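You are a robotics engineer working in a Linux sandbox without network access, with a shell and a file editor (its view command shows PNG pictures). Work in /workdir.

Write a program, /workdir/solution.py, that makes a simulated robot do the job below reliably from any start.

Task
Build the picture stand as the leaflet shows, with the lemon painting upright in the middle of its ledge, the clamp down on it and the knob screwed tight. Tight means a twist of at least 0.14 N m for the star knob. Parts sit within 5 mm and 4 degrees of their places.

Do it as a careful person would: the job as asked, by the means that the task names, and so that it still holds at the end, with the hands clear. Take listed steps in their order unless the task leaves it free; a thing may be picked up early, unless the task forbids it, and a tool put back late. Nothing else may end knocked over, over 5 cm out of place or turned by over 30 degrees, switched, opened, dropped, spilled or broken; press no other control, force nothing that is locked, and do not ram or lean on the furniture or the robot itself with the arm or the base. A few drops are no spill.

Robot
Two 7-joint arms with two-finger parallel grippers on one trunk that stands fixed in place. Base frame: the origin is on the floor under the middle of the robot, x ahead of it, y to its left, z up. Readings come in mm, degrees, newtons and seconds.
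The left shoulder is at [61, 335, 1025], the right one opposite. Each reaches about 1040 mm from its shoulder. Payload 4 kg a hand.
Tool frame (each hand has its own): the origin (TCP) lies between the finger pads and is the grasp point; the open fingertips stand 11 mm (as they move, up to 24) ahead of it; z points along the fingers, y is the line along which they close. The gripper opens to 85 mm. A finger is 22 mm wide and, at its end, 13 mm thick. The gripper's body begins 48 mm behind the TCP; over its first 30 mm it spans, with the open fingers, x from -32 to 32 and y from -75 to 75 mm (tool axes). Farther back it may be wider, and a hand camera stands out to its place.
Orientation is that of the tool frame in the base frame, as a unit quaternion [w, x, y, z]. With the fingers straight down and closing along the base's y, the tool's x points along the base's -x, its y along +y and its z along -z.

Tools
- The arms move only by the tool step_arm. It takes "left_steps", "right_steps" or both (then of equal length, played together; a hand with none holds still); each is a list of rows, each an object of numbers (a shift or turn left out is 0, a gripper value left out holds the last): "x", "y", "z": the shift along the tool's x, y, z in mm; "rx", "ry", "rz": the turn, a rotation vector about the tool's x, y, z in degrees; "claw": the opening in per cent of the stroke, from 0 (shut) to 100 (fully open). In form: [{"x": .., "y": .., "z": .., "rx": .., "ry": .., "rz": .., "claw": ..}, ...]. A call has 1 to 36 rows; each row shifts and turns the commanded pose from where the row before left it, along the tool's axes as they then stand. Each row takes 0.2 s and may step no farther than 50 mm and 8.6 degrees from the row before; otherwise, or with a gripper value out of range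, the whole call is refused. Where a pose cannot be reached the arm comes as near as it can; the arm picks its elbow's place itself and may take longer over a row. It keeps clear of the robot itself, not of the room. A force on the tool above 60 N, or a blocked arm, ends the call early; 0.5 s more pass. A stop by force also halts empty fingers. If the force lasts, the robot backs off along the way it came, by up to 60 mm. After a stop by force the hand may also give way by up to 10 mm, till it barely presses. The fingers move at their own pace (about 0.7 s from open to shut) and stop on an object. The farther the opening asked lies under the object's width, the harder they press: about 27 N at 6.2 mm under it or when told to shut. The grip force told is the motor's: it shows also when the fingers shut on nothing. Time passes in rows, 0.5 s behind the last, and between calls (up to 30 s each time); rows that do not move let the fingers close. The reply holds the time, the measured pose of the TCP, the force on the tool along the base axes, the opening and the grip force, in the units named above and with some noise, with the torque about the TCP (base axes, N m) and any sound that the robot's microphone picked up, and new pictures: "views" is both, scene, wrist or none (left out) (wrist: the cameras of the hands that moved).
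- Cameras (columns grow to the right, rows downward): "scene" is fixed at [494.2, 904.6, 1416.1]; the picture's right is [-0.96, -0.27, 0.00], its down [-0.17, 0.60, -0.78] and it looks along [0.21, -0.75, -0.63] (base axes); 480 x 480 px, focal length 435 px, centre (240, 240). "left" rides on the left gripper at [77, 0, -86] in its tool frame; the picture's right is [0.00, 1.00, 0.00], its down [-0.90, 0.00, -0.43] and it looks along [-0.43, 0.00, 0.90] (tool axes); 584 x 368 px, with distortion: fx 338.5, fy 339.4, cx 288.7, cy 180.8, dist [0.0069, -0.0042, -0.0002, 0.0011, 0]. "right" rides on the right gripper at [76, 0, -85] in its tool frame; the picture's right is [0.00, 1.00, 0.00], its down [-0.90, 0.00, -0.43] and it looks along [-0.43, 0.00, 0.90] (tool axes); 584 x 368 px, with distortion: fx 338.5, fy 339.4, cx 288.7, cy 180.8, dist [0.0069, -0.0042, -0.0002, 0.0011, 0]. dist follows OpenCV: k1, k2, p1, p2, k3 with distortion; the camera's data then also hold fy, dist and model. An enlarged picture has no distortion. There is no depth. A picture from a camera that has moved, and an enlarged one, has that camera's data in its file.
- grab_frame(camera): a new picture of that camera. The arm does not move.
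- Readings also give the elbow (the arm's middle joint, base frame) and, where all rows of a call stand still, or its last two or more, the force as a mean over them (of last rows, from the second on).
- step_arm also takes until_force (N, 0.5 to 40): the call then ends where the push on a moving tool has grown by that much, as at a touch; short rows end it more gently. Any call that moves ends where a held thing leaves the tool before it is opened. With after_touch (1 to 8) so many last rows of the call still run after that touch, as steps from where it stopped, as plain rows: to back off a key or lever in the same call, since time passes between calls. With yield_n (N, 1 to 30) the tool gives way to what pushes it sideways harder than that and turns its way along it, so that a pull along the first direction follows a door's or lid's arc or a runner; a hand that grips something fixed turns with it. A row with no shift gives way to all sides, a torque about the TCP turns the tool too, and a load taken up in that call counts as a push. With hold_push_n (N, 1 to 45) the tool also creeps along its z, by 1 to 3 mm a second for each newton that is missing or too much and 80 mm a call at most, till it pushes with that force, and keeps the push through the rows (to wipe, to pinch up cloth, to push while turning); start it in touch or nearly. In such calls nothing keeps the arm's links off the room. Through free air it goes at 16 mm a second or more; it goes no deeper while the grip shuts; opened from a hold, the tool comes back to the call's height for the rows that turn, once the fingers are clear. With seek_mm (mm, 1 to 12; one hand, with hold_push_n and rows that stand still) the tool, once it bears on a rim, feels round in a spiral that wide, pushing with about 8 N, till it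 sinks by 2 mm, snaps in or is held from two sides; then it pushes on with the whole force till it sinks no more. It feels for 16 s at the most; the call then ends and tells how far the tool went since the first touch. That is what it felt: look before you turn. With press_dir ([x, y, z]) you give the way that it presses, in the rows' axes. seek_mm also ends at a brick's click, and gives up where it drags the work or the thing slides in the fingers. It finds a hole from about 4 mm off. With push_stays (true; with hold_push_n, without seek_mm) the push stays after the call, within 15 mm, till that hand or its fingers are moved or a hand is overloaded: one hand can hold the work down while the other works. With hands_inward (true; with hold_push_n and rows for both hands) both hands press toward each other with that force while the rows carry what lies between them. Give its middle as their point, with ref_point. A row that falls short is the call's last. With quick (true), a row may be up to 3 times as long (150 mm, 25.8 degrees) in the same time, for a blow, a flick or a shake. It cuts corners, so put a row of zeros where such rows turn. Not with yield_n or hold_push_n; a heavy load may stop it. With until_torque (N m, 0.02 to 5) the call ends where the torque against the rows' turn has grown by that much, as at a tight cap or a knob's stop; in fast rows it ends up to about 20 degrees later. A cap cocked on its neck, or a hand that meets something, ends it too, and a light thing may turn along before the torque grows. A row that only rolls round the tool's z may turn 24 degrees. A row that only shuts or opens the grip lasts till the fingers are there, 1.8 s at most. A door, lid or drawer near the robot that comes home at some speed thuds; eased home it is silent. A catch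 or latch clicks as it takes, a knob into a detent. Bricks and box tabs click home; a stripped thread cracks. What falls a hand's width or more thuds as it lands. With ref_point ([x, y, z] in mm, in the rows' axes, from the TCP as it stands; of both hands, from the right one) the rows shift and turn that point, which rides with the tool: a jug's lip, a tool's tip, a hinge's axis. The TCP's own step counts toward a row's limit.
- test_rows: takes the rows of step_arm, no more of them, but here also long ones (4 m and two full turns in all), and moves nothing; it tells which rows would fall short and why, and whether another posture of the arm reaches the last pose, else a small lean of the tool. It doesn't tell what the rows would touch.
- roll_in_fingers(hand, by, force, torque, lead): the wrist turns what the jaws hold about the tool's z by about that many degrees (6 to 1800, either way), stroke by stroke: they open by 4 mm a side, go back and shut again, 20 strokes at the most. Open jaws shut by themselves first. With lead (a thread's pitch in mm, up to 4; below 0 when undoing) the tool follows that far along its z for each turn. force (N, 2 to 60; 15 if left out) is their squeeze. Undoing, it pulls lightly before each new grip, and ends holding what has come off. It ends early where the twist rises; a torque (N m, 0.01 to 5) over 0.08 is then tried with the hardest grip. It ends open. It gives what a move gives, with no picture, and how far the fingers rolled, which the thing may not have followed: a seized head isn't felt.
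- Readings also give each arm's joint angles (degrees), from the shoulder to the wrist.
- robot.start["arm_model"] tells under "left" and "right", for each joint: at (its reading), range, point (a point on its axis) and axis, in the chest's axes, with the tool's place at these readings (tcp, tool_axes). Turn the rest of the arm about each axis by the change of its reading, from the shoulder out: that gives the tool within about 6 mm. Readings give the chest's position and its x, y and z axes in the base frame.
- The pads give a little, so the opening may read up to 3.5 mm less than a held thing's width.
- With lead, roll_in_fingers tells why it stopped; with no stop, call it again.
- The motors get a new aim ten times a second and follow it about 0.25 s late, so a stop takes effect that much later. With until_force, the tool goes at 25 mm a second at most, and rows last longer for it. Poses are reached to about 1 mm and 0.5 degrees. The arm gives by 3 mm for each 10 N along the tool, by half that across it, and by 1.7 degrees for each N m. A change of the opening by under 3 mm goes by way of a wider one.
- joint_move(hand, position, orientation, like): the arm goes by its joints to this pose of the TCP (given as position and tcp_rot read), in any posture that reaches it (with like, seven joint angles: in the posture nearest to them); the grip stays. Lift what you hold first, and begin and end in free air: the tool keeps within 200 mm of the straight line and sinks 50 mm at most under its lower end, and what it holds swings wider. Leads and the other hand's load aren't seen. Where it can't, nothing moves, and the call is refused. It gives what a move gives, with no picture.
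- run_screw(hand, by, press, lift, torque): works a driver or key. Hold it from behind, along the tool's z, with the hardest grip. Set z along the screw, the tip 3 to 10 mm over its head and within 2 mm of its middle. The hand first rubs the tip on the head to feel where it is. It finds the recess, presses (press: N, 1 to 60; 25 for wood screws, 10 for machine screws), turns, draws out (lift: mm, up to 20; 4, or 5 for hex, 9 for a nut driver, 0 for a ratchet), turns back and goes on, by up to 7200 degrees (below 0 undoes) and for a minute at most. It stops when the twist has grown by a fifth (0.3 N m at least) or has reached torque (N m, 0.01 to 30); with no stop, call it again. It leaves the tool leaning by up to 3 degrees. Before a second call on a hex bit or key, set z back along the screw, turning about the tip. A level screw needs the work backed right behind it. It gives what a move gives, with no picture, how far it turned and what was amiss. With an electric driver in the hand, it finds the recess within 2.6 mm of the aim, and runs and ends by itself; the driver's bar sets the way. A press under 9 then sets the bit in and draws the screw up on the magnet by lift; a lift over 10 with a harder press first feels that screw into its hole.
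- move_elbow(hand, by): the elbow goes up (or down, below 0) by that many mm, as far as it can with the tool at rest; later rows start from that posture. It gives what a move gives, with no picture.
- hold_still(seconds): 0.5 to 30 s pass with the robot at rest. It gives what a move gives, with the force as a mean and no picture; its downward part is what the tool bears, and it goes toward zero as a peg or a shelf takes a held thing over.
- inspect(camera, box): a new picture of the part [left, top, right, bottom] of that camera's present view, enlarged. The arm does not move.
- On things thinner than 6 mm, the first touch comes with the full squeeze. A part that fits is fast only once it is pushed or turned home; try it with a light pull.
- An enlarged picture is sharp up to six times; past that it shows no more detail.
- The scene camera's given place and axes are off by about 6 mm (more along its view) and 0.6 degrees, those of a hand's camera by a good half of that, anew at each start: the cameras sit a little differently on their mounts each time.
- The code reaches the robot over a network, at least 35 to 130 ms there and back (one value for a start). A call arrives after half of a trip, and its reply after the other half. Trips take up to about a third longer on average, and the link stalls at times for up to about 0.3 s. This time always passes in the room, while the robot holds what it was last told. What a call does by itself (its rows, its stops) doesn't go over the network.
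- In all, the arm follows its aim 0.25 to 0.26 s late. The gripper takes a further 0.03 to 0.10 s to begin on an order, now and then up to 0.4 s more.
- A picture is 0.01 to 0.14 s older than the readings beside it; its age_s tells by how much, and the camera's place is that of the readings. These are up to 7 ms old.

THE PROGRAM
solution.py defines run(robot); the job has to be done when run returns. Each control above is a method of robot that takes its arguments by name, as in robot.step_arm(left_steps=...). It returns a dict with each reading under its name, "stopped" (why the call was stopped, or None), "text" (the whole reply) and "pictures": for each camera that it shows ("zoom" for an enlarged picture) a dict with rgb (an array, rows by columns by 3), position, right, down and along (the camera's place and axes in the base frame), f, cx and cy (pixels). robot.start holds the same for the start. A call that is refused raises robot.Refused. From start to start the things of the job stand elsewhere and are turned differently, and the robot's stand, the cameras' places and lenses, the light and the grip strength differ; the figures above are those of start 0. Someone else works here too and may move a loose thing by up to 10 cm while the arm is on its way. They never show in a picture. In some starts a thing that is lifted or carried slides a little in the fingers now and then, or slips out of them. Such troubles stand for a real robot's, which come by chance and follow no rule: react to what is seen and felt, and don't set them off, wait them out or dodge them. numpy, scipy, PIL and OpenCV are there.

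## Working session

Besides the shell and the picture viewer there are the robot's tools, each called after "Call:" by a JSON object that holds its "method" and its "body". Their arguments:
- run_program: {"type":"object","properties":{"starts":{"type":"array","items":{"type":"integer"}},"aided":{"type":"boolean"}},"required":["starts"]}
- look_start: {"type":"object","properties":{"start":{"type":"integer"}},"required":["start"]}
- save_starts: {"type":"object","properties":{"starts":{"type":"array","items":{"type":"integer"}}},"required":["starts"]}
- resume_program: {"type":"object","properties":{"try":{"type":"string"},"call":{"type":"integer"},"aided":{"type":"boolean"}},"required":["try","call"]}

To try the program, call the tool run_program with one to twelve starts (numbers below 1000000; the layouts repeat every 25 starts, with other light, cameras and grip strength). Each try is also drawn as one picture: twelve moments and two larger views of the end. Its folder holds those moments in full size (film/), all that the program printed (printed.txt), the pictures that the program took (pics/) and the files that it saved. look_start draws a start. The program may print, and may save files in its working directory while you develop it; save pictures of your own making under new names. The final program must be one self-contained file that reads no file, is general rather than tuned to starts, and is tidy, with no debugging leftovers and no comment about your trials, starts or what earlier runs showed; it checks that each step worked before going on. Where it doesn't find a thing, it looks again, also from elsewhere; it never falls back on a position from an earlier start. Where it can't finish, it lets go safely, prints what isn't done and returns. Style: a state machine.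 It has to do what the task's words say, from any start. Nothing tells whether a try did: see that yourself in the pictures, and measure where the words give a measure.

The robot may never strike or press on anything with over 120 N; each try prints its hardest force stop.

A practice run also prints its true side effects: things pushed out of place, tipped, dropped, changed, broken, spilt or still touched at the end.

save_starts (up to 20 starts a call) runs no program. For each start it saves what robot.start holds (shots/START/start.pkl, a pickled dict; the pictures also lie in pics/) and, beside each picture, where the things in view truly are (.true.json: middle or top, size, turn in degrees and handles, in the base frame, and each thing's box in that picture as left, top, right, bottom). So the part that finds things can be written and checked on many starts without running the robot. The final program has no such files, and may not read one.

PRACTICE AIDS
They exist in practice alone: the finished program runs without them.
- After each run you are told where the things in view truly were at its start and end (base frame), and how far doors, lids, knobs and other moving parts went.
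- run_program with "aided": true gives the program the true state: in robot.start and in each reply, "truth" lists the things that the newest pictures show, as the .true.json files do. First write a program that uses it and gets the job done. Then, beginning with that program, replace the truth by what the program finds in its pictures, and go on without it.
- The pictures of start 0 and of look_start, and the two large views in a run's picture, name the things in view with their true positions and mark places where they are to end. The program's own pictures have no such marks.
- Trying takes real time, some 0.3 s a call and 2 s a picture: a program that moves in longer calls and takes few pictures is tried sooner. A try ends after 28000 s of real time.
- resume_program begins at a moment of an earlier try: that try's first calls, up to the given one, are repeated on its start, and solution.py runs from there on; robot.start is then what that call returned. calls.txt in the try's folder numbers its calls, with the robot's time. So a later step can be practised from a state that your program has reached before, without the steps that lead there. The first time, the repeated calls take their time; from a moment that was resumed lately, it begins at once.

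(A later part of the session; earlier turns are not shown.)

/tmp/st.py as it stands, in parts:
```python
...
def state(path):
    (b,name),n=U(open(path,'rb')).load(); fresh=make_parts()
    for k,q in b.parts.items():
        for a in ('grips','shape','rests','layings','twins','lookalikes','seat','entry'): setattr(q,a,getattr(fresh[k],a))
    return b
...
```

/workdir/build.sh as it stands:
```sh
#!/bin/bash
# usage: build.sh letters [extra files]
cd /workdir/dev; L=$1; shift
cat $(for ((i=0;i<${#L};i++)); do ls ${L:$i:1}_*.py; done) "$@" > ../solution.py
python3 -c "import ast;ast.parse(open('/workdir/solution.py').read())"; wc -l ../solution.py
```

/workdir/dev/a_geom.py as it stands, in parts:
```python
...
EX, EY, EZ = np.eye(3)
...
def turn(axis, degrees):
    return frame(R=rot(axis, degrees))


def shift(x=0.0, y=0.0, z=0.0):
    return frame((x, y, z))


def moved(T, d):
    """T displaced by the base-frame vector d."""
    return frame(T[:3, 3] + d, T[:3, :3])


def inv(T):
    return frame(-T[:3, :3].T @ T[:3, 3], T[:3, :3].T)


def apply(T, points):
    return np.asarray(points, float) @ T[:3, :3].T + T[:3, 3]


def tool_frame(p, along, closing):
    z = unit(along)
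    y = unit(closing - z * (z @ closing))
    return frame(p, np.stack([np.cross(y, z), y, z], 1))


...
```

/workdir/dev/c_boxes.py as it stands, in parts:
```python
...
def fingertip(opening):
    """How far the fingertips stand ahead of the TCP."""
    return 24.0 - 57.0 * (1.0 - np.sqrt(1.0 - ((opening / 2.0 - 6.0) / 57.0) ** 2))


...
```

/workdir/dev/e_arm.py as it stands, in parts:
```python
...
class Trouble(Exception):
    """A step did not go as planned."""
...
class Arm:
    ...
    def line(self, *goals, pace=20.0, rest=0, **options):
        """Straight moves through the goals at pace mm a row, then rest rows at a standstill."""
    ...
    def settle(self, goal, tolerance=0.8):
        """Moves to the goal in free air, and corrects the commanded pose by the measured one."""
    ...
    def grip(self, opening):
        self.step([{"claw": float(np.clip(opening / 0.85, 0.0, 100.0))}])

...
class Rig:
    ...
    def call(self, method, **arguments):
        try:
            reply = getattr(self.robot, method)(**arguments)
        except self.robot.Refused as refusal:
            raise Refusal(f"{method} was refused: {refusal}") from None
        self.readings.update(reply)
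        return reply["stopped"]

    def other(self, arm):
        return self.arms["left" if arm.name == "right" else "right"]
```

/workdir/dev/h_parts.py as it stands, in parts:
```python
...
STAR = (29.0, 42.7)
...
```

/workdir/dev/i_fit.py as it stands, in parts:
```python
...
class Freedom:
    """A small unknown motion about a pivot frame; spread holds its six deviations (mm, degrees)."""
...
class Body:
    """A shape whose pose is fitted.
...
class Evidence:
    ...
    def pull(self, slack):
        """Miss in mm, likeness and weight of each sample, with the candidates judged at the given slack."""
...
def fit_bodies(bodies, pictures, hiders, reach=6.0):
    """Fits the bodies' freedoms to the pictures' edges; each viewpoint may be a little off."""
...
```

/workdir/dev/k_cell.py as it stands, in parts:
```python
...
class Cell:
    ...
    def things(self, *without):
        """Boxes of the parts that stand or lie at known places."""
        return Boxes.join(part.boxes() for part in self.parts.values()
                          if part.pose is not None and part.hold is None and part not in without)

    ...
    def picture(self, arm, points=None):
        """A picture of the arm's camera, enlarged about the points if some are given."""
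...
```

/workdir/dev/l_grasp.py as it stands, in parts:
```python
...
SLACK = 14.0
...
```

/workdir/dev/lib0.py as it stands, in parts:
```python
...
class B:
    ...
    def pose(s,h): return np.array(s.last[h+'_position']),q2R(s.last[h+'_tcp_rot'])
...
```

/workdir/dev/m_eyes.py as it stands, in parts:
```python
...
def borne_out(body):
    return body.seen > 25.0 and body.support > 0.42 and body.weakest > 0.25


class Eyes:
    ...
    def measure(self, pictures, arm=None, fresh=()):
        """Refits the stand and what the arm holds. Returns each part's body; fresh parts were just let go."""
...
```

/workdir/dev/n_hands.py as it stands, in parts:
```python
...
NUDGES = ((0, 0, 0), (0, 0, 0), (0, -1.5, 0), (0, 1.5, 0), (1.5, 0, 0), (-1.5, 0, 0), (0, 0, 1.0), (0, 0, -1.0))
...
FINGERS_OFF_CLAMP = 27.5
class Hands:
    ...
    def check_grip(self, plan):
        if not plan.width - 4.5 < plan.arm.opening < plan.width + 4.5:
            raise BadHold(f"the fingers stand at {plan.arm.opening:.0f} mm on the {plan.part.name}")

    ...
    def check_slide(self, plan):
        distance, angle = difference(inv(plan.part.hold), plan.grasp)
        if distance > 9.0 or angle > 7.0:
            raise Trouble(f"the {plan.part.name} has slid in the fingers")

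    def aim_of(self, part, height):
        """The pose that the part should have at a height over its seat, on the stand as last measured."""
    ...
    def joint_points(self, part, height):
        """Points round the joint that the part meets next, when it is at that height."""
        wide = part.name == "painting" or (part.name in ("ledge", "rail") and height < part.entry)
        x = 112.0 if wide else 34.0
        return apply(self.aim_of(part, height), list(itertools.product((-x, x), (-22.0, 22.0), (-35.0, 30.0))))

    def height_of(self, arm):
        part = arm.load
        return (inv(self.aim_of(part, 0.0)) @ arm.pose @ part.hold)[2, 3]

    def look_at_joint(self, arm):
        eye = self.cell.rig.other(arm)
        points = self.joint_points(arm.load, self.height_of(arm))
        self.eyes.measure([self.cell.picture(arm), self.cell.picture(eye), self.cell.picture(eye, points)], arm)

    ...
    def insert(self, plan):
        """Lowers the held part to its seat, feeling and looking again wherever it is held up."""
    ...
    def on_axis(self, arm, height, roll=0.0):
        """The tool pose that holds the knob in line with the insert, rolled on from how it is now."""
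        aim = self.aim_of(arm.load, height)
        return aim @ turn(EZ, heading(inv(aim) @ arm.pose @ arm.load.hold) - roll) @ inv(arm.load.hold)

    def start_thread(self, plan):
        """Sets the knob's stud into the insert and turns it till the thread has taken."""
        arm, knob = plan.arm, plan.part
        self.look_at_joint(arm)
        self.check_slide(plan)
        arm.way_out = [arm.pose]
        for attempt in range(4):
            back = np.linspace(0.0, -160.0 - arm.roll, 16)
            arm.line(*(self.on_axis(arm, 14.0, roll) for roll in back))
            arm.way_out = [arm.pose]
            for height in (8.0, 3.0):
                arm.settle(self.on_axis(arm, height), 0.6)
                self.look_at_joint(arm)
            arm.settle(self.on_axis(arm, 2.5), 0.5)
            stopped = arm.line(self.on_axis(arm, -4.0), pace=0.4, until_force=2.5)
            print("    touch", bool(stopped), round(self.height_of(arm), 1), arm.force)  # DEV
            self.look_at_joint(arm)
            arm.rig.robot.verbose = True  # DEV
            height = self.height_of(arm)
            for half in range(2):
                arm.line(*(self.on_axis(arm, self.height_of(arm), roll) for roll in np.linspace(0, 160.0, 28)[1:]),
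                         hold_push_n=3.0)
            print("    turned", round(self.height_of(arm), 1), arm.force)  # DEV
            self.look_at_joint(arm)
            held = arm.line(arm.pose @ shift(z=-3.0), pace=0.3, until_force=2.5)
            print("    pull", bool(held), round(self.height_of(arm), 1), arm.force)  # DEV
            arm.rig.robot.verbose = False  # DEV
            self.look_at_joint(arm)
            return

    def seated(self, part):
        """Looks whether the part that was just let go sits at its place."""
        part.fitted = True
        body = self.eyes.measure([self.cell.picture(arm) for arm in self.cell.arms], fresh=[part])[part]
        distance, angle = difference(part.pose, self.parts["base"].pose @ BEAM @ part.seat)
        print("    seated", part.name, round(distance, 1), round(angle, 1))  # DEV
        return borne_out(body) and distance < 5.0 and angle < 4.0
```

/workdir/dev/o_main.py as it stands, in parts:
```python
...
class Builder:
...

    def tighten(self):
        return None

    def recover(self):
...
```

```bash
cd /workdir; cat runs/017_start10/printed.txt; python3 -c "
import cv2,numpy as np
ims=[cv2.imread(f'runs/017_start10/z{k:02d}.jpg') for k in range(4,10)]
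print(ims[0].shape)
M=np.concatenate([np.concatenate(ims[i:i+3],1) for i in (0,3)]);cv2.imwrite('/tmp/m.png',M)"; cat dev/f_pic.py dev/g_shape.py
```

```text
[27.5  32.74 39.93 22.   -0.   -0.  ]
[15.   40.85 19.86 22.   -0.   -0.  ]
[-0.   50.58 -4.23 22.   -0.   -0.  ]
[-0.   30.08 -0.57 18.8  -0.    0.  ]
[-0.   11.36  3.58 16.    0.    0.  ]
[-0.   -2.49  8.29 14.    0.    0.  ]
[-0.   -8.54 32.55 14.    0.    0.  ]
[ -0.   -14.59  56.8   14.     0.     0.  ]
    [327] confirm painting 588 0.84 0.83 [ 0.  -0.1 -0.   0.  -0.  -0.2]
    [329] confirm painting 509 0.79 0.78 [ 0.   0.1 -0.  -0.   0.  -0. ]
    [331] confirm painting 414 0.71 0.69 [ 0.2 -0.3 -0.   0.   0.  -0. ]
1 [ 801.5  -271.8   898.7  -111.2    91.2     9.39] [-0.4  0.  -0.4] 56.7
None
2 [ 790.5  -272.7   905.6  -112.11   93.3    12.54] [-0.1 -1.1 -0.4] 42.7
None
3 [ 779.8  -274.1   913.2  -112.7    95.57   15.13] [0.6 0.1 0.4] 30.1
None
4 [ 770.1  -276.    919.1  -113.12   96.83   16.91] [ 0.1 -0.7  0.3] 21.6
5 [ 770.2  -276.1   919.2  -113.12   96.83   16.91] [ 0.1 -0.1  0.4] 17.2
None
6 [ 764.9  -275.5   942.5  -113.43   96.21   17.22] [-0.1  0.5 -0.9] 17.2
None
7 [ 759.2  -275.5   967.4  -113.43   96.21   17.22] [ 0.5  1.  -1.4] 17.2
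None
8 [ 759.2  -274.9   987.2  -113.42   96.2    17.38] [ 0.3  0.5 -0.7] 17.2
None
9 [ 758.6  -275.5  1008.1  -113.29   96.24   17.2 ] [ 0.1  0.4 -2.5] 17.2
(480, 480, 3)
# ---------------------------------------------------------------- pictures

class Picture:
    """A hand camera's picture, tied to the pose that the tool had."""

    def __init__(self, data, arm, position, blockers):
        self.arm, self.blockers = arm, blockers
        self.rgb = np.ascontiguousarray(data["rgb"])
        self.height, self.width = self.rgb.shape[:2]
        self.f = float(data["f"])
        self.centre = np.array([data["cx"], data["cy"]]) - 0.5
        if "dist" in data:
            given = np.array([[self.f, 0, self.centre[0]], [0, data["fy"], self.centre[1]], [0, 0, 1]])
            square = given.copy()
            square[1, 1] = self.f
            maps = cv2.initUndistortRectifyMap(given, np.array(data["dist"], float), None, square,
                                               (self.width, self.height), cv2.CV_32FC1)
            self.rgb = cv2.remap(self.rgb, *maps, cv2.INTER_CUBIC, borderMode=cv2.BORDER_REPLICATE)
        axes = Rotation.from_matrix(np.stack([data[k] for k in ("right", "down", "along")], 1))
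        self.tool = frame(position, axes.as_matrix() @ CAMERA_MOUNT[:3, :3].T)
        self.tone = cv2.GaussianBlur(np.sqrt(self.rgb.astype(np.float32) / 255.0), (0, 0), 0.6)

    @property
    def pose(self):
        return self.tool @ self.arm.mount

    def project(self, points, pose=None):
        """Pixels and depths of base-frame points."""
        c = apply(inv(self.pose if pose is None else pose), points)
        depth = np.maximum(c[..., 2], 1e-3)
        return self.centre + self.f * c[..., :2] / depth[..., None], depth

    def rays(self, pixels):
        xy = (pixels - self.centre) / self.f
        return np.concatenate([xy, np.ones(xy.shape[:-1] + (1,))], -1)

    def on_plane(self, pixels, z):
        T = self.pose
        d = self.rays(pixels) @ T[:3, :3].T
        return T[:3, 3] + d * (z - T[2, 3]) / d[..., 2:]

    def inside(self, pixels, border=0.0):
        return ((pixels >= border) & (pixels <= (self.width - 1 - border, self.height - 1 - border))).all(-1)

    def unblocked(self, hiders=None):
        """Mask of the pixels that neither the robot nor the hiders cover."""
        mask = np.full((self.height, self.width), 255, np.uint8)
        b = self.blockers if hiders is None else Boxes.join([self.blockers, hiders])
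        solids = Boxes(b.centre, b.axes, b.half + b.radius[:, None] + 2.0, b.radius)
        for corners in solids.corners().reshape(-1, 8, 3):
            pixels, depth = self.project(corners)
            if depth.min() > 15.0:
                cv2.fillConvexPoly(mask, cv2.convexHull(pixels.clip(-4000, 4000).astype(np.int32)), 0)
        mask[:3] = mask[-3:] = mask[:, :3] = mask[:, -3:] = 0
        return mask

    def from_above(self, image, grid, z, mode=cv2.INTER_LINEAR):
        """The image redrawn on a level plane; rows run along x and columns along y."""
        T = inv(self.pose)
        K = np.array([[self.f, 0, self.centre[0]], [0, self.f, self.centre[1]], [0, 0, 1]])
        plane = np.array([[0, grid.step, grid.x0], [grid.step, 0, grid.y0], [0, 0, z], [0, 0, 1]])
        H = K @ T[:3] @ plane
        out = cv2.warpPerspective(image, H, grid.shape[::-1], flags=mode | cv2.WARP_INVERSE_MAP)
        rows, columns = np.ogrid[:grid.shape[0], :grid.shape[1]]
        out[H[2, 0] * columns + H[2, 1] * rows + H[2, 2] < 20.0] = 0
        return out


class Grid:
    def __init__(self, x0, x1, y0, y1, step):
        self.x0, self.y0, self.step = x0, y0, step
        self.shape = (int((x1 - x0) / step), int((y1 - y0) / step))

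    def place(self, row, column):
        return np.stack([self.x0 + row * self.step, self.y0 + column * self.step], -1)


def grain_matches(pictures, table):
    """Pixels of the same spots of the table's grain in pairs of pictures."""
    grid = Grid(450.0, 1050.0, -700.0, 850.0, 1.0)
    maps = []
    for picture in pictures:
        grey = picture.from_above(picture.tone.mean(2), grid, table, cv2.INTER_CUBIC)
        detail = cv2.GaussianBlur(grey, (0, 0), 0.9) - cv2.GaussianBlur(grey, (0, 0), 4.0)
        detail /= np.sqrt(cv2.GaussianBlur(detail ** 2, (0, 0), 8.0)) + 0.002
        seen = picture.from_above(picture.unblocked(), grid, table, cv2.INTER_NEAREST)
        calm = cv2.blur(np.abs(cv2.GaussianBlur(grey, (0, 0), 2.0) - cv2.GaussianBlur(grey, (0, 0), 6.0)), (5, 5))
        usable = cv2.erode(seen & ((calm < 0.022) * np.uint8(255)), np.ones((25, 25), np.uint8))
        maps.append((np.clip(128 + 45 * detail, 0, 255).astype(np.uint8), usable))
    matches = []
    for i, j in itertools.combinations(range(len(pictures)), 2):
        spots = cv2.goodFeaturesToTrack(maps[i][0], 150, 0.05, 14, mask=maps[i][1] & maps[j][1], blockSize=11)
        if spots is None:
            continue
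        spots = spots[:, 0].astype(int)
        spots = spots[((spots > 30) & (spots < np.array(grid.shape[::-1]) - 31)).all(1)]
        start = []
        for c, r in spots:
            score = cv2.matchTemplate(maps[j][0][r - 30:r + 31, c - 30:c + 31],
                                      maps[i][0][r - 13:r + 14, c - 13:c + 14], cv2.TM_CCOEFF_NORMED)
            _, best, _, (dc, dr) = cv2.minMaxLoc(score)
            if best > 0.65:
                start.append((c, r, c + dc - 17, r + dr - 17))
        if len(start) < 6:
            continue
        a, b = (np.array(start, np.float32)[:, k:k + 2].copy() for k in (0, 2))
        b, found, _ = cv2.calcOpticalFlowPyrLK(maps[i][0], maps[j][0], a, b, winSize=(25, 25), maxLevel=0,
                                               flags=cv2.OPTFLOW_USE_INITIAL_FLOW)
        pixels = []
        for picture, spot in ((pictures[i], a), (pictures[j], b)):
            xy = grid.place(spot[:, 1], spot[:, 0])[found[:, 0] > 0].astype(float)
            pixels.append(picture.project(np.c_[xy, np.full(len(xy), table)])[0])
        matches.append((pictures[i], pictures[j], *pixels))
    return matches


def calibrate(arms, pictures):
    """Finds where the cameras sit on their mounts; returns the table's height."""
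    def residuals(x):
        for arm, v in zip(arms, x[:12].reshape(2, 6)):
            arm.mount = frame(CAMERA_MOUNT[:3, 3] + v[:3], CAMERA_MOUNT[:3, :3] @ rot(v[3:]))
        z = TABLE_HEIGHT + x[12]
        return np.concatenate([(p.on_plane(a, z) - q.on_plane(b, z))[:, :2] for p, q, a, b in matches])

    def solve(x, scales, table_spread):
        spread = np.r_[np.tile([3.0, 3.0, 6.0, 0.5, 0.5, 0.5], 2), table_spread]
        share = np.concatenate([np.full(len(m[2]), 10.0 / (10 + len(m[2]))) for m in matches])
        for scale in scales:
            r = residuals(x)
            J = np.stack([(residuals(x + 0.01 * e) - r).ravel() / 0.01 for e in np.eye(13)], 1)
            w = np.repeat(3.0 * share / (1.0 + (r ** 2).sum(1) / scale ** 2) ** 2, 2)
            x = x - np.linalg.solve((J.T * w) @ J + np.diag(spread ** -2.0), (J.T * w) @ r.ravel() + x / spread ** 2)
        return x

    x = np.zeros(13)
    for scales in ((8.0, 4.0, 2.0, 1.0, 0.7), (1.0, 0.7, 0.7, 0.7)):
        matches = grain_matches(pictures, TABLE_HEIGHT + x[12])
        if sum(len(m[2]) for m in matches) < 60:
            raise Trouble("too little of the table's grain was seen to calibrate the cameras")
        x = solve(x, scales, 30.0)
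        residuals(x)
    free = x[12]
    if abs(x[12]) < 3.0:
        x = solve(x, (0.7, 0.7), 0.02)
    if np.median(np.linalg.norm(residuals(x), axis=1)) > 1.0:
        raise Trouble("the cameras' calibration did not settle")
    print("table", free, np.median(np.linalg.norm(residuals(x), axis=1)), x.round(2))  # DEV
    return TABLE_HEIGHT + x[12]


# ------------------------------------------------------------ part models

class Shape:
    """A rigid model: boxes for collisions and hiding, edge samples for matching pictures."""

    def __init__(self):
        self.boxes = Boxes.of([])
        self.rows = np.zeros((0, 14))

    def edge(self, a, b, n1, n2, radius):
        """A convex edge from a to b between faces with normals n1 and n2, rounded by radius."""
        a, b, n1, n2 = (np.asarray(v, float) for v in (a, b, n1, n2))
        length = np.linalg.norm(b - a)
        n = int(length / 1.5 + 0.73)
        ends = min(0.3, (min(radius, 3.0) + 0.5) / length) if n > 2 else 0.0
        t = ends + (1 - 2 * ends) * (np.arange(n) + 0.5) / max(n, 1)
        core = a + t[:, None] * (b - a) - radius * (n1 + n2) / (1.0 + n1 @ n2)
        rest = np.r_[unit(b - a), n1, n2, radius, length / max(n, 1)]
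        self.rows = np.r_[self.rows, np.c_[core, np.tile(rest, (n, 1))]]

    def outline(self, points, normal, radius, closed=True):
        """The rim of a face; the face lies to the left, seen from outside."""
        points = np.asarray(points, float)
        for a, b in zip(points if closed else points[:-1], np.roll(points, -1, 0)):
            self.edge(a, b, normal, unit(np.cross(b - a, normal)), radius)

    def block(self, span, radius=1.0, T=np.eye(4), edges=True):
        box = Boxes.of([span]).at(T)
        self.boxes = Boxes.join([self.boxes, box])
        c, A, h = box.centre[0], box.axes[0].T, box.half[0]
        for i, s, t in itertools.product(range(3 * edges), (-1, 1), (-1, 1)):
            j, k = (i + 1) % 3, (i + 2) % 3
            middle = c + s * h[j] * A[j] + t * h[k] * A[k]
            self.edge(middle - h[i] * A[i], middle + h[i] * A[i], s * A[j], t * A[k], radius)

    def hole(self, x, z, half_x, half_y, up, T=np.eye(4)):
        corners = [(x + s * half_x, t * half_y, z) for s, t in ((1, 1), (1, -1), (-1, -1), (-1, 1))]
        self.outline(apply(T, corners[::up]), up * T[:3, 2], 1.5)

    def ring(self, T, radius, inward=False, rounding=0.3):
        a = np.linspace(0, 2 * np.pi, max(12, int(radius * 3)), endpoint=False)[::-1 if inward else 1]
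        self.outline(apply(T, radius * 1.01 * np.c_[np.cos(a), np.sin(a), 0 * a]), T[:3, 2], rounding)

    def rod(self, radius, z0, z1):
        side = radius * 0.7
        self.block((-side, side, -side, side, z0, z1), edges=False)
        for s, t in itertools.product((-1, 1), repeat=2):
            self.edge((s * radius, t * radius, z0), (s * radius, t * radius, z1), s * EX, t * EY, radius)

    def taper(self, levels):
        """A tip whose section goes through the levels (z, half width, half thickness)."""
        for (z0, x0, y0), (z1, x1, y1) in zip(levels, levels[1:]):
            self.block((-x1, x1, -y1, y1, z0, z1), edges=False)
            for s, t in itertools.product((-1, 1), repeat=2):
                self.edge((s * x0, t * y0, z0), (s * x1, t * y1, z1),
                          unit((s * (z1 - z0), 0, x0 - x1)), unit((0, t * (z1 - z0), y0 - y1)), 0.4)
        self.outline([(x1, y1, z1), (-x1, y1, z1), (-x1, -y1, z1), (x1, -y1, z1)], EZ, 0.4)

    def finish(self):
        """Drops the samples that lie on joints between blocks."""
        core, n1, n2, radius = self.rows[:, :3], self.rows[:, 6:9], self.rows[:, 9:12], self.rows[:, 12:13]
        corner = core + radius * (n1 + n2) / (1.0 + (n1 * n2).sum(1, keepdims=True))
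        covered = []
        for a, b in ((1, 1), (1, -1), (-1, 1)):
            d = (corner + 0.6 * (a * n1 + b * n2))[:, None] - self.boxes.centre
            covered.append((np.abs(np.einsum("pbi,bij->pbj", d, self.boxes.axes)) < self.boxes.half).all(2).any(1))
        rim = ~covered[0] & ~covered[1] & covered[2]
        self.rows = self.rows[~np.any(covered, 0) | (rim & (radius[:, 0] == 1.5)) | (radius[:, 0] < 0.5)]
        corners = self.boxes.corners()
        self.middle = (corners.min(0) + corners.max(0)) / 2
        self.size = np.linalg.norm(corners - self.middle, axis=1).max()
        return self

    def resting_poses(self, twins):
        """The ways it can lie on a table, centred over the origin, the steadiest first."""
        points = self.boxes.corners()
        weight = np.average(self.boxes.centre, 0, self.boxes.half.prod(1))
        found = []
        for plane in np.unique(ConvexHull(points).equations.round(4), axis=0):
            down, height = plane[:3], -(plane[:3] @ weight + plane[3])
            if any((twin[:3, :3] @ down) @ other > 0.97 for twin in twins for _, other, _ in found):
                continue
            R = tool_frame((0, 0, 0), -down, np.cross(-down, EX if abs(down[0]) < 0.8 else EY))[:3, :3].T
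            foot = ((points - weight) @ R.T)[np.abs(points @ down + plane[3]) < 0.3, :2]
            margin = -ConvexHull(foot, qhull_options="QJ").equations[:, 2].max()
            if margin > 0.11 * height:
                middle = R @ self.middle
                found.append((margin / height, down, frame((-middle[0], -middle[1], -plane[3]), R)))
        return [T for _, _, T in sorted(found, key=lambda f: -f[0])]
```

View /tmp/m.png

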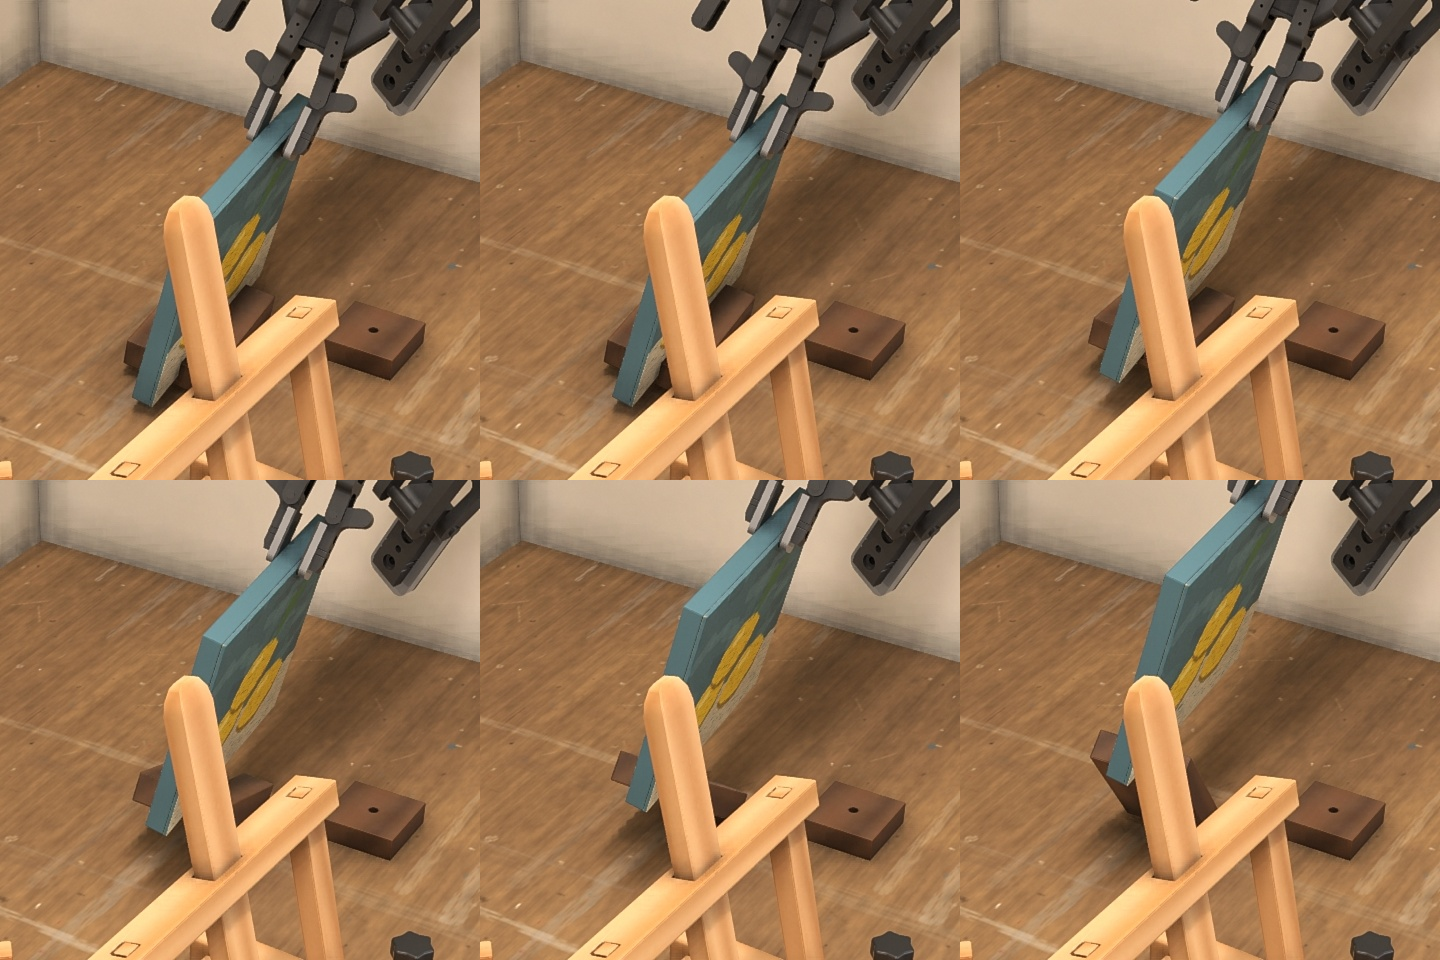

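```bash
cd /workdir; grep -n "^\[4[0-9][0-9]\]\|^    \[4[0-9][0-9]\]\|touch\|turned\|pull" runs/016_start10/printed.txt | cut -c1-260; tail -40 runs/016_start10/calls.txt | cut -c1-200; python3 - <<'E'
exec(open('/tmp/st.py').read())
b=state('/workdir/runs/016_start10/s_start_thread_424.pkl'); k=b.cell.arms[1].kin
print(k.upper,k.fore,k.hand,k.low,k.high); print(b.plan.grasp, b.plan.width)
E
```

```text
80:    [400] base 0.64 [ 0.2 -0.  0.1]; painting 545 0.75 0.70 [-1.1 0.6 -0.2 -1.5 -0. -0.4]; HELD clamp 931 0.68 0.64 d[0.3 0. 0.1 0. 0.1 0.1] at[-0.6 3.5 -0.4 -1.2 0.1 -0. ]
81:    [406] base 0.64 [0.5 0.3 0.1]; clamp 787 0.73 0.67 [-1.4 3.1 -0.7 -1.3 0.2 0.3]
83:[406] t=729 cpu=66 choose_move
84:[406] t=729 cpu=66 take knob right cost 18 w 27 grasp [ 0. -0. 54.] [-0.  0. -1.] fits
85:    [411] confirm knob 206 0.69 0.66 [ 0.4 -0.6 -0.  -0.  -0.  -0.1]
86:    [413] confirm knob 227 0.6 0.55 [-0.3  0.  -0.   0.   0.   0.3]
87:    [415] confirm knob 239 0.54 0.51 [-0.  -0.1 -0.   0.   0.  -0. ]
88:[419] t=752 cpu=67 carry
89:    [422] base 0.69 [-0.9 -0.1 0.1]; clamp 347 0.63 0.57 [-1.3 3. -0.5 -1.2 0.2 0.2]
90:[424] t=775 cpu=68 start_thread
91:    [428] base 0.68 [ 1.2 0.6 -0.1]; clamp 962 0.71 0.68 [-1.3 3. -0.4 -1.3 0.1 -0.1]; HELD knob 506 0.53 0.38 d[-1.6 0.  0.7 -0.  0.6 0. ] at[ 0.  0.9 32. -0.5 -0.4 0.1]
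92:    [434] base 0.66 [-0.1 0.2 0. ]; clamp 997 0.76 0.72 [-1.1 2.9 -0.6 -1.3 0.1 -0.1]; HELD knob 524 0.58 0.48 d[ 0.1 0.1 0. -0.  0.4 -0. ] at[-0.6 0.3 4.2 -1.3 0.7 98.2]
93:    [440] base 0.69 [-0.1 -0.1 -0. ]; clamp 1020 0.75 0.71 [-0.9 2.9 -0.6 -1.2 0. -0.1]; HELD knob 507 0.56 0.50 d[ 0.1 0. -0. -0. -0.1 0.1] at[-1.1 -0.1 -0.8 -0.9 1.2 98.3]
94:    touch False -4.1 [ 0.3 -0.7 -0.6]
95:    [446] base 0.74 [-0.8 -0.1 0.4]; clamp 1061 0.74 0.70 [-1.  2.6 -0.7 -1.5 -0.1 0.3]; HELD knob 540 0.58 0.53 d[ 0.3 0. -0.1 -0. -0.2 0. ] at[-0.4 -0.2 -7.7 -1.2 1.2 98.3]
136:    turned -7.8 [-2.1  0.8  2.6]
161:    [452] base 0.70 [ 0.6 1. -0.3]; clamp 898 0.71 0.55 [-0.9 4.5 -0.8 -1.6 -0.1 0.5]; HELD knob 488 0.57 0.45 d[-0.  0. -0.1 -0.1 -0.4 0. ] at[ -0.7 -0.4 -10.5  0.  2.1 137.8]
182:    pull False -2.8 [0.  0.2 3.2]
183:    [457] base 0.68 [-0.1 -1.  0. ]; clamp 952 0.71 0.56 [-0.8 3.4 -0.8 -1.5 -0.1 0.6]; HELD knob 493 0.58 0.45 d[-0.  0.  0.1 -0.1 -0.1 0.1] at[ -0.6 -0.4 -9.4 -0.1  2.1 137.9]
184:[457] t=852 cpu=114 tighten
418 750.9 s step_arm
419 752.5 s step_arm
420 758.6 s joint_move
421 760.0 s hold_still
422 760.1 s grab_frame
423 763.1 s joint_move
424 774.6 s joint_move
425 776.0 s hold_still
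426 776.1 s grab_frame
427 776.3 s grab_frame
428 776.4 s inspect
429 790.0 s step_arm
430 791.2 s step_arm
431 792.4 s step_arm
432 792.5 s grab_frame
433 792.6 s grab_frame
434 792.8 s inspect
435 801.5 s step_arm
436 802.9 s step_arm
437 804.1 s step_arm
438 804.2 s grab_frame
439 804.4 s grab_frame
440 804.5 s inspect
441 813.6 s step_arm
442 817.7 s step_arm
443 819.1 s hold_still
444 819.1 s grab_frame
445 819.3 s grab_frame
446 819.4 s inspect
447 833.7 s step_arm
448 839.8 s step_arm
449 841.2 s hold_still
450 841.3 s grab_frame
451 841.4 s grab_frame
452 841.5 s inspect
453 851.0 s step_arm
454 852.4 s hold_still
455 852.5 s grab_frame
456 852.6 s grab_frame
457 852.8 s inspect
420.72853341590144 314.3155128799435 309.500032967318 [-175. -126. -175.    2. -175. -117. -175.] [175. 126. 175. 145. 175. 117. 175.]
[[ 0.5  -0.87 -0.    0.  ]
 [-0.87 -0.5   0.   -0.  ]
 [-0.    0.   -1.   53.5 ]
 [ 0.    0.    0.    1.  ]] 27.0
```

View /workdir/runs/016_start10/m457_2.jpg

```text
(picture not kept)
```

```bash
cd /workdir/dev; python3 - <<'E'
s=open('n_hands.py').read()
a=s.index('    def start_thread(self, plan):'); b=s.index('    def seated(self, part):')
s=s[:a]+'''    def start_thread(self, plan):
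        """Sets the knob's stud into the insert and turns it till the thread holds it against a light pull."""
        arm = plan.arm
        self.look_at_joint(arm)
        self.check_slide(plan)
        arm.way_out = [arm.pose]
        for x, y, _ in NUDGES[:6]:
            arm.line(self.on_axis(arm, 14.0), pace=3.0, until_force=8.0)
            arm.line(*(self.on_axis(arm, 14.0, roll) for roll in np.linspace(0.0, -160.0 - arm.roll, 16)))
            arm.way_out = [arm.pose]
            for height in (8.0, 3.0):
                arm.settle(self.on_axis(arm, height), 0.6)
                self.look_at_joint(arm)
            nudge = self.aim_of(arm.load, 0.0)[:3, :3] @ (0.6 * x, 0.6 * y, 0.0)
            arm.settle(moved(self.on_axis(arm, 2.5), nudge), 0.5)
            stopped = arm.line(moved(self.on_axis(arm, -4.0), nudge), pace=0.4, until_force=2.5)
            self.check_grip(plan)
            print("    touch", bool(stopped), round(self.height_of(arm), 1), arm.force)  # DEV
            if stopped and self.height_of(arm) > -2.5:
                continue
            for _ in range(2):
                arm.line(*(self.on_axis(arm, self.height_of(arm), roll) for roll in np.linspace(0.0, 160.0, 28)[1:]),
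                         hold_push_n=3.0)
            print("    turned", round(self.height_of(arm), 1), arm.force)  # DEV
            held = arm.line(arm.pose @ shift(z=-5.0), pace=0.4, until_force=4.5)
            self.look_at_joint(arm)
            print("    pull", bool(held), round(self.height_of(arm), 1), arm.force)  # DEV
            if self.height_of(arm) < -3.5:
                return
        raise Trouble("the knob's thread does not take")

    def release_knob(self, plan):
        arm, knob = plan.arm, plan.part
        knob.pose, knob.hold, knob.fitted, arm.load = arm.pose @ knob.hold, None, True, None
        arm.way_out = [arm.pose @ shift(z=-60.0)]
        arm.grip(plan.width + SLACK)

    def knob_height(self, arm):
        """Looks how far the stud's tip stands over the mouth of the insert."""
        knob, eye = self.parts["knob"], self.cell.rig.other(arm)
        pictures = [self.cell.picture(arm), self.cell.picture(eye), self.cell.picture(eye, self.joint_points(knob, 0.0))]
        poses = [self.aim_of(knob, height) @ turn(EZ, roll) for height in (-6.0, -9.5) for roll in (0, 15, 30, 45)]
        bodies = [Body(knob.shape, T, Freedom(T, (1.5, 1.5, 3.0, 0.5, 0.5, 10.0))) for T in poses]
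        for body in bodies:
            fit_bodies([body], pictures, self.cell.things(knob), 4.0)
        knob.pose = max(bodies, key=lambda body: body.support + body.weakest).pose
        if not borne_out(self.eyes.measure(pictures, fresh=[knob])[knob]):
            raise Trouble("the knob is not to be seen in the clamp")
        return (inv(self.aim_of(knob, 0.0)) @ knob.pose)[2, 3]

    def tighten(self, plan):
        """Rolls the knob on in the fingers till it bears on the mast with the torque asked."""
        arm, knob = plan.arm, plan.part
        self.release_knob(plan)
        print("    height", self.knob_height(arm))  # DEV
        for torque in (0.25, 0.25, 0.25, 0.4, 0.6, 0.9):
            axis = self.aim_of(knob, FINGERS_OFF_CLAMP + fingertip(plan.width))
            star = apply(inv(axis) @ knob.pose, STAR[1] * EZ)
            arm.settle(tool_frame(apply(axis, star * (1, 1, 0)), -axis[:3, 2], arm.pose[:3, 1]), 0.6)
            arm.rig.robot.verbose = True  # DEV
            arm.rig.call("roll_in_fingers", hand=arm.name, by=1800.0, force=15.0, torque=torque, lead=0.1)
            arm.rig.robot.verbose = False  # DEV
            print({k: v for k, v in arm.rig.readings.items() if not k.startswith(("left_", "right_", "chest", "arm_m", "pict", "text", "truth"))})  # DEV
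            arm.aim = arm.pose
            print("    height", torque, self.knob_height(arm))  # DEV

'''+s[b:]
open('n_hands.py','w').write(s)
s=open('o_main.py').read()
s=s.replace('''    def tighten(self):
        return None''','''    def tighten(self):
        self.hands.tighten(self.plan)
        return None''')
open('o_main.py','w').write(s)
E
cd ..; ./build.sh abcdefghijklmno y_dev.py; echo /workdir/runs/016_start10/s_start_thread_424.pkl > dev/RESUME
```

```text
2626 ../solution.py
```

Call:
{"method": "resume_program", "body": {"try": "runs/016_start10", "call": 424, "aided": true}}

```text
start 10: the program ran to its end; ended at 1109 s after 73 calls; force stops 0; side effects: none; picture: runs/018_start10/film.png
truly, at the start (base frame, mm): stand base middle [628.0, 52.0, 766.0], turned -92.0 degrees; long mast middle [690.0, 250.0, 747.0], turned -90.0 degrees; side post middle [646.0, 303.0, 748.0], turned -96.0 degrees; side post middle [640.0, 353.0, 748.0], turned -88.0 degrees; canvas ledge middle [573.0, -278.0, 758.0], turned -79.0 degrees; top rail middle [641.0, 487.0, 749.0], turned -136.0 degrees; lemon painting middle [811.0, -231.0, 826.0], turned -85.0 degrees; canvas clamp middle [806.0, 63.0, 769.0], turned 39.0 degrees; star knob middle [588.0, -129.0, 761.0], turned 154.0 degrees; knob block middle [695.0, -295.0, 749.0], turned -90.0 degrees
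truly, at the end (base frame, mm): stand base middle [628.0, 53.0, 766.0], turned -93.0 degrees; long mast middle [632.0, 50.0, 900.0], turned -93.0 degrees; side post middle [624.0, 142.0, 847.0], turned -93.0 degrees; canvas ledge middle [597.0, 54.0, 806.0], turned -93.0 degrees; top rail middle [638.0, 50.0, 926.0], turned -93.0 degrees; lemon painting middle [605.0, 54.0, 881.0], turned -93.0 degrees; canvas clamp middle [636.0, 48.0, 980.0], turned -92.0 degrees; star knob middle [625.0, 49.0, 996.0], turned 117.0 degrees; painting rest middle [796.0, -245.0, 751.0], turned -94.0 degrees; knob block middle [695.0, -295.0, 749.0], turned -90.0 degrees
 as much as was asked; the commanded pose now lies on the row's line, as far along as the tool got", 'stopped in row 24 (left hand)': "the force on the tool changed by as much as was asked; the commanded pose now lies on the row's line, as far along as the tool got", "right joints allow a turn about the tool's z of": [200.0, -160.0], 'fingers rolled': 38.0, 'strokes': 2}
    [492] base 0.46 [ 0.3 -0. -0.1]; knob 640 0.70 0.67 [ 1.6 -0.4 -13.3 -1.8  1.1 37.7]
    height 0.6 -10.301376617816516
   [494 roll_in_fingers] STOP the twist at the wrist rose to the torque asked for
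t: 1108.9
left_position: [607.1, 199.1, 1048.7]
left_tcp_rot: [0.532, 0.74, 0.393, -0.118]
left_ft_force: [0.6, 0.2, -0.6]
left_mean force: [-0.17, -0.2, 0.27]
left_ft_torque: [-0.02, 0.01, 0.02]
left_finger_gap: 64.4
left_gripper_force: 0.0
left_joint angles: [-16.9, 35.5, 0.0, 92.4, -69.9, 76.6, -4.6]
left_elbow: [291.8, 410.4, 1366.8]
right_position: [586.5, 49.7, 1006.4]
right_tcp_rot: [0.484, 0.504, 0.609, 0.375]
right_ft_force: [-0.5, -0.1, -0.4]
right_mean force: [0.17, 0.07, -0.21]
right_ft_torque: [-0.02, 0.01, -0.01]
right_finger_gap: 41.0
right_gripper_force: 0.0
right_joint angles: [54.1, 41.2, -8.2, 105.0, 107.8, 66.9, -42.0]
right_elbow: [226.0, -110.3, 1343.6]
chest position: [-0.2, 0.0, 1024.9]
chest axes: [[1.0, 0.0, 0.0], [0.0, 1.0, 0.0], [0.0, 0.0, 1.0]]
fingers rolled: 152.0
strokes: 6
stopped: the twist at the wrist rose to the torque asked for
{'stopped': 'the twist at the wrist rose to the torque asked for', 't': 1108.9, "left joints allow a turn about the tool's z of": [80.0, -360.0], 'stopped in row 10 (left hand)': "the force on the tool changed by as much as was asked; the commanded pose now lies on the row's line, as far along as the tool got", 'stopped in row 11 (left hand)': "the force on the tool changed by as much as was asked; the commanded pose now lies on the row's line, as far along as the tool got", 'stopped in row 9 (left hand)': "the force on the tool changed by as much as was asked; the commanded pose now lies on the row's line, as far along as the tool got", 'stopped in row 24 (left hand)': "the force on the tool changed by as much as was asked; the commanded pose now lies on the row's line, as far along as the tool got", "right joints allow a turn about the tool's z of": [160.0, -200.0], 'fingers rolled': 152.0, 'strokes': 6}
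    [497] base 0.51 [0.1 0.2 0. ]; knob 621 0.72 0.69 [ 1.7 -0.5 -13.2 -1.7  1.2 38.2]
    height 0.9 -10.321619482258768
```

```bash
cd /workdir; grep -v "^left_\|^chest\|^right_elbow\|^{" runs/018_start10/printed.txt | cut -c1-250; tail -45 runs/018_start10/calls.txt
```

```text
[424] t=768 cpu=4 start_thread
    [428] base 0.70 [ 1.1 0.7 -0.3]; clamp 956 0.73 0.69 [-1.  3.1 -0.4 -1.2 0.1 0.1]; HELD knob 504 0.54 0.36 d[-0.8 -0.  0.6 0.  0.6 0. ] at[ 0.2 -0.2 32.2 -0.8 -0.3 -0.1]
    [437] base 0.69 [-0.1 0.1 0. ]; clamp 1024 0.76 0.74 [-0.8 3.1 -0.6 -1.  0.  0.2]; HELD knob 520 0.57 0.46 d[ 0.1 0.  0.3 -0.1 0.1 0. ] at[-0.7 0.2 4.9 -1.  0.8 97.2]
    [442] base 0.68 [-0.1 -0. -0. ]; clamp 1055 0.76 0.73 [-0.7 3.1 -0.6 -1. -0.  0.2]; HELD knob 539 0.56 0.46 d[-0.  0. -0.1 -0.  0.1 0.1] at[-0.7 -0.2 -0.6 -0.6 1.1 97.3]
    touch False -3.8 [ 0.7 -0.8 -1.1]
    turned -7.5 [-1.6 -0.7  0.5]
    [454] base 0.61 [ 0.4 -0.5 0. ]; ledge 406 0.40 0.36 [-0.8 1.  0.1 -0.3 0.  0.8]; clamp 957 0.70 0.56 [-0.  1.8 -0.5 -1.1 0.  0.2]; HELD knob 505 0.59 0.49 d[ 0.5 0. -0.1 -0.1 -0.6 -0. ] at[ 0.3 -0.1 -7.6 -0.6  1.5 137.4]
    pull False -5.1 [ 0.5 -0.9  1.1]
[454] t=835 cpu=31 tighten
    [458] base 0.63 [ 0.2 0.7 -0.2]; knob 625 0.63 0.57 [ 0.2 -0.2 -8.5 -0.9 0.3 18. ]
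    height -5.012407012825349
t: 917.9
right_position: [585.7, 54.0, 1004.8]
right_tcp_rot: [-0.059, 0.774, -0.109, 0.621]
right_ft_force: [0.0, 0.3, 0.3]
right_mean force: [0.07, 0.04, 0.21]
right_ft_torque: [0.03, 0.0, 0.0]
right_finger_gap: 41.0
right_gripper_force: 0.0
right_joint angles: [46.7, 44.8, -21.0, 103.6, 111.3, 77.0, -156.2]
fingers rolled: 900.0
strokes: 6
    [463] base 0.62 [ 0. -0.  0.1]; knob 583 0.66 0.62 [ 0.3 -0.4 -10.8 -1.3  0.7 23.3]
    height 0.25 -7.55424307931105
t: 996.5
right_position: [585.1, 53.6, 1004.4]
right_tcp_rot: [-0.06, 0.776, -0.106, 0.619]
right_ft_force: [-0.2, -0.2, 0.1]
right_mean force: [-0.1, -0.01, 0.12]
right_ft_torque: [0.0, 0.0, -0.03]
right_finger_gap: 41.3
right_gripper_force: 0.1
right_joint angles: [46.8, 44.3, -20.6, 104.0, 111.3, 76.2, -156.2]
fingers rolled: 900.0
strokes: 6
    [471] base 0.63 [ 0. -0.1 0. ]; knob 547 0.68 0.66 [ 0.4 -0.4 -13.4 -1.1  1.1 28.1]
    height 0.25 -10.069261496189995
   [473 roll_in_fingers] STOP the twist at the wrist rose to the torque asked for
t: 1022.5
right_position: [586.9, 51.6, 1005.5]
right_tcp_rot: [0.617, 0.069, 0.783, 0.03]
right_ft_force: [1.0, 0.1, -0.1]
right_mean force: [-0.04, 0.24, -0.18]
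right_ft_torque: [-0.02, 0.0, 0.0]
right_finger_gap: 43.1
right_gripper_force: 0.0
right_joint angles: [59.6, 41.6, -0.6, 104.6, 106.0, 63.8, 25.7]
fingers rolled: 42.0
strokes: 2
stopped: the twist at the wrist rose to the torque asked for
    [476] base 0.58 [ 0.5 0.3 -0.2]; knob 562 0.68 0.64 [ 0.8 -0.3 -13.5 -1.5  1.3 37.1]
    height 0.25 -10.306194596814692
   [481 roll_in_fingers] STOP the twist at the wrist rose to the torque asked for
t: 1040.7
right_position: [586.7, 51.0, 1006.1]
right_tcp_rot: [0.612, 0.112, 0.781, 0.061]
right_ft_force: [-0.1, -0.3, 0.1]
right_mean force: [0.09, -0.03, -0.53]
right_ft_torque: [0.02, 0.01, 0.0]
right_finger_gap: 44.5
right_gripper_force: 0.0
right_joint angles: [59.1, 41.3, -1.4, 104.3, 105.5, 63.8, 20.6]
fingers rolled: 2.0
strokes: 2
stopped: the twist at the wrist rose to the torque asked for
    [484] base 0.52 [ 0.7 0. -0.2]; knob 572 0.69 0.64 [ 1.3 -0.3 -13.4 -1.7  1.1 37.4]
    height 0.4 -10.307597286779412
   [489 roll_in_fingers] STOP the twist at the wrist rose to the torque asked for
t: 1060.7
right_position: [586.4, 51.0, 1005.7]
right_tcp_rot: [0.551, 0.389, 0.682, 0.284]
right_ft_force: [0.5, -1.1, 0.7]
right_mean force: [-0.19, 0.05, 0.02]
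right_ft_torque: [0.0, -0.02, 0.01]
right_finger_gap: 44.5
right_gripper_force: 0.0
right_joint angles: [56.4, 41.9, -5.5, 104.4, 107.1, 66.9, -22.6]
fingers rolled: 38.0
strokes: 2
stopped: the twist at the wrist rose to the torque asked for
    [492] base 0.46 [ 0.3 -0. -0.1]; knob 640 0.70 0.67 [ 1.6 -0.4 -13.3 -1.8  1.1 37.7]
    height 0.6 -10.301376617816516
   [494 roll_in_fingers] STOP the twist at the wrist rose to the torque asked for
t: 1108.9
right_position: [586.5, 49.7, 1006.4]
right_tcp_rot: [0.484, 0.504, 0.609, 0.375]
right_ft_force: [-0.5, -0.1, -0.4]
right_mean force: [0.17, 0.07, -0.21]
right_ft_torque: [-0.02, 0.01, -0.01]
right_finger_gap: 41.0
right_gripper_force: 0.0
right_joint angles: [54.1, 41.2, -8.2, 105.0, 107.8, 66.9, -42.0]
fingers rolled: 152.0
strokes: 6
stopped: the twist at the wrist rose to the torque asked for
    [497] base 0.51 [0.1 0.2 0. ]; knob 621 0.72 0.69 [ 1.7 -0.5 -13.2 -1.7  1.2 38.2]
    height 0.9 -10.321619482258768
453 834.9 s grab_frame
454 835.1 s inspect
455 843.3 s step_arm
456 843.4 s grab_frame
457 843.5 s grab_frame
458 843.7 s inspect
459 846.5 s step_arm
460 917.9 s roll_in_fingers
461 918.0 s grab_frame
462 918.1 s grab_frame
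463 918.2 s inspect
464 920.9 s step_arm
465 922.2 s step_arm
466 923.4 s step_arm
467 924.6 s step_arm
468 996.5 s roll_in_fingers
469 996.5 s grab_frame
470 996.7 s grab_frame
471 996.8 s inspect
472 999.2 s step_arm
473 1022.5 s roll_in_fingers
474 1022.6 s grab_frame
475 1022.7 s grab_frame
476 1022.8 s inspect
477 1025.3 s step_arm
478 1026.6 s step_arm
479 1027.8 s step_arm
480 1029.0 s step_arm
481 1040.7 s roll_in_fingers
482 1040.8 s grab_frame
483 1040.9 s grab_frame
484 1041.0 s inspect
485 1043.2 s step_arm
486 1044.4 s step_arm
487 1045.6 s step_arm
488 1046.9 s step_arm
489 1060.7 s roll_in_fingers
490 1060.8 s grab_frame
491 1060.9 s grab_frame
492 1061.0 s inspect
493 1063.4 s step_arm
494 1108.9 s roll_in_fingers
495 1109.0 s grab_frame
496 1109.1 s grab_frame
497 1109.2 s inspect
```

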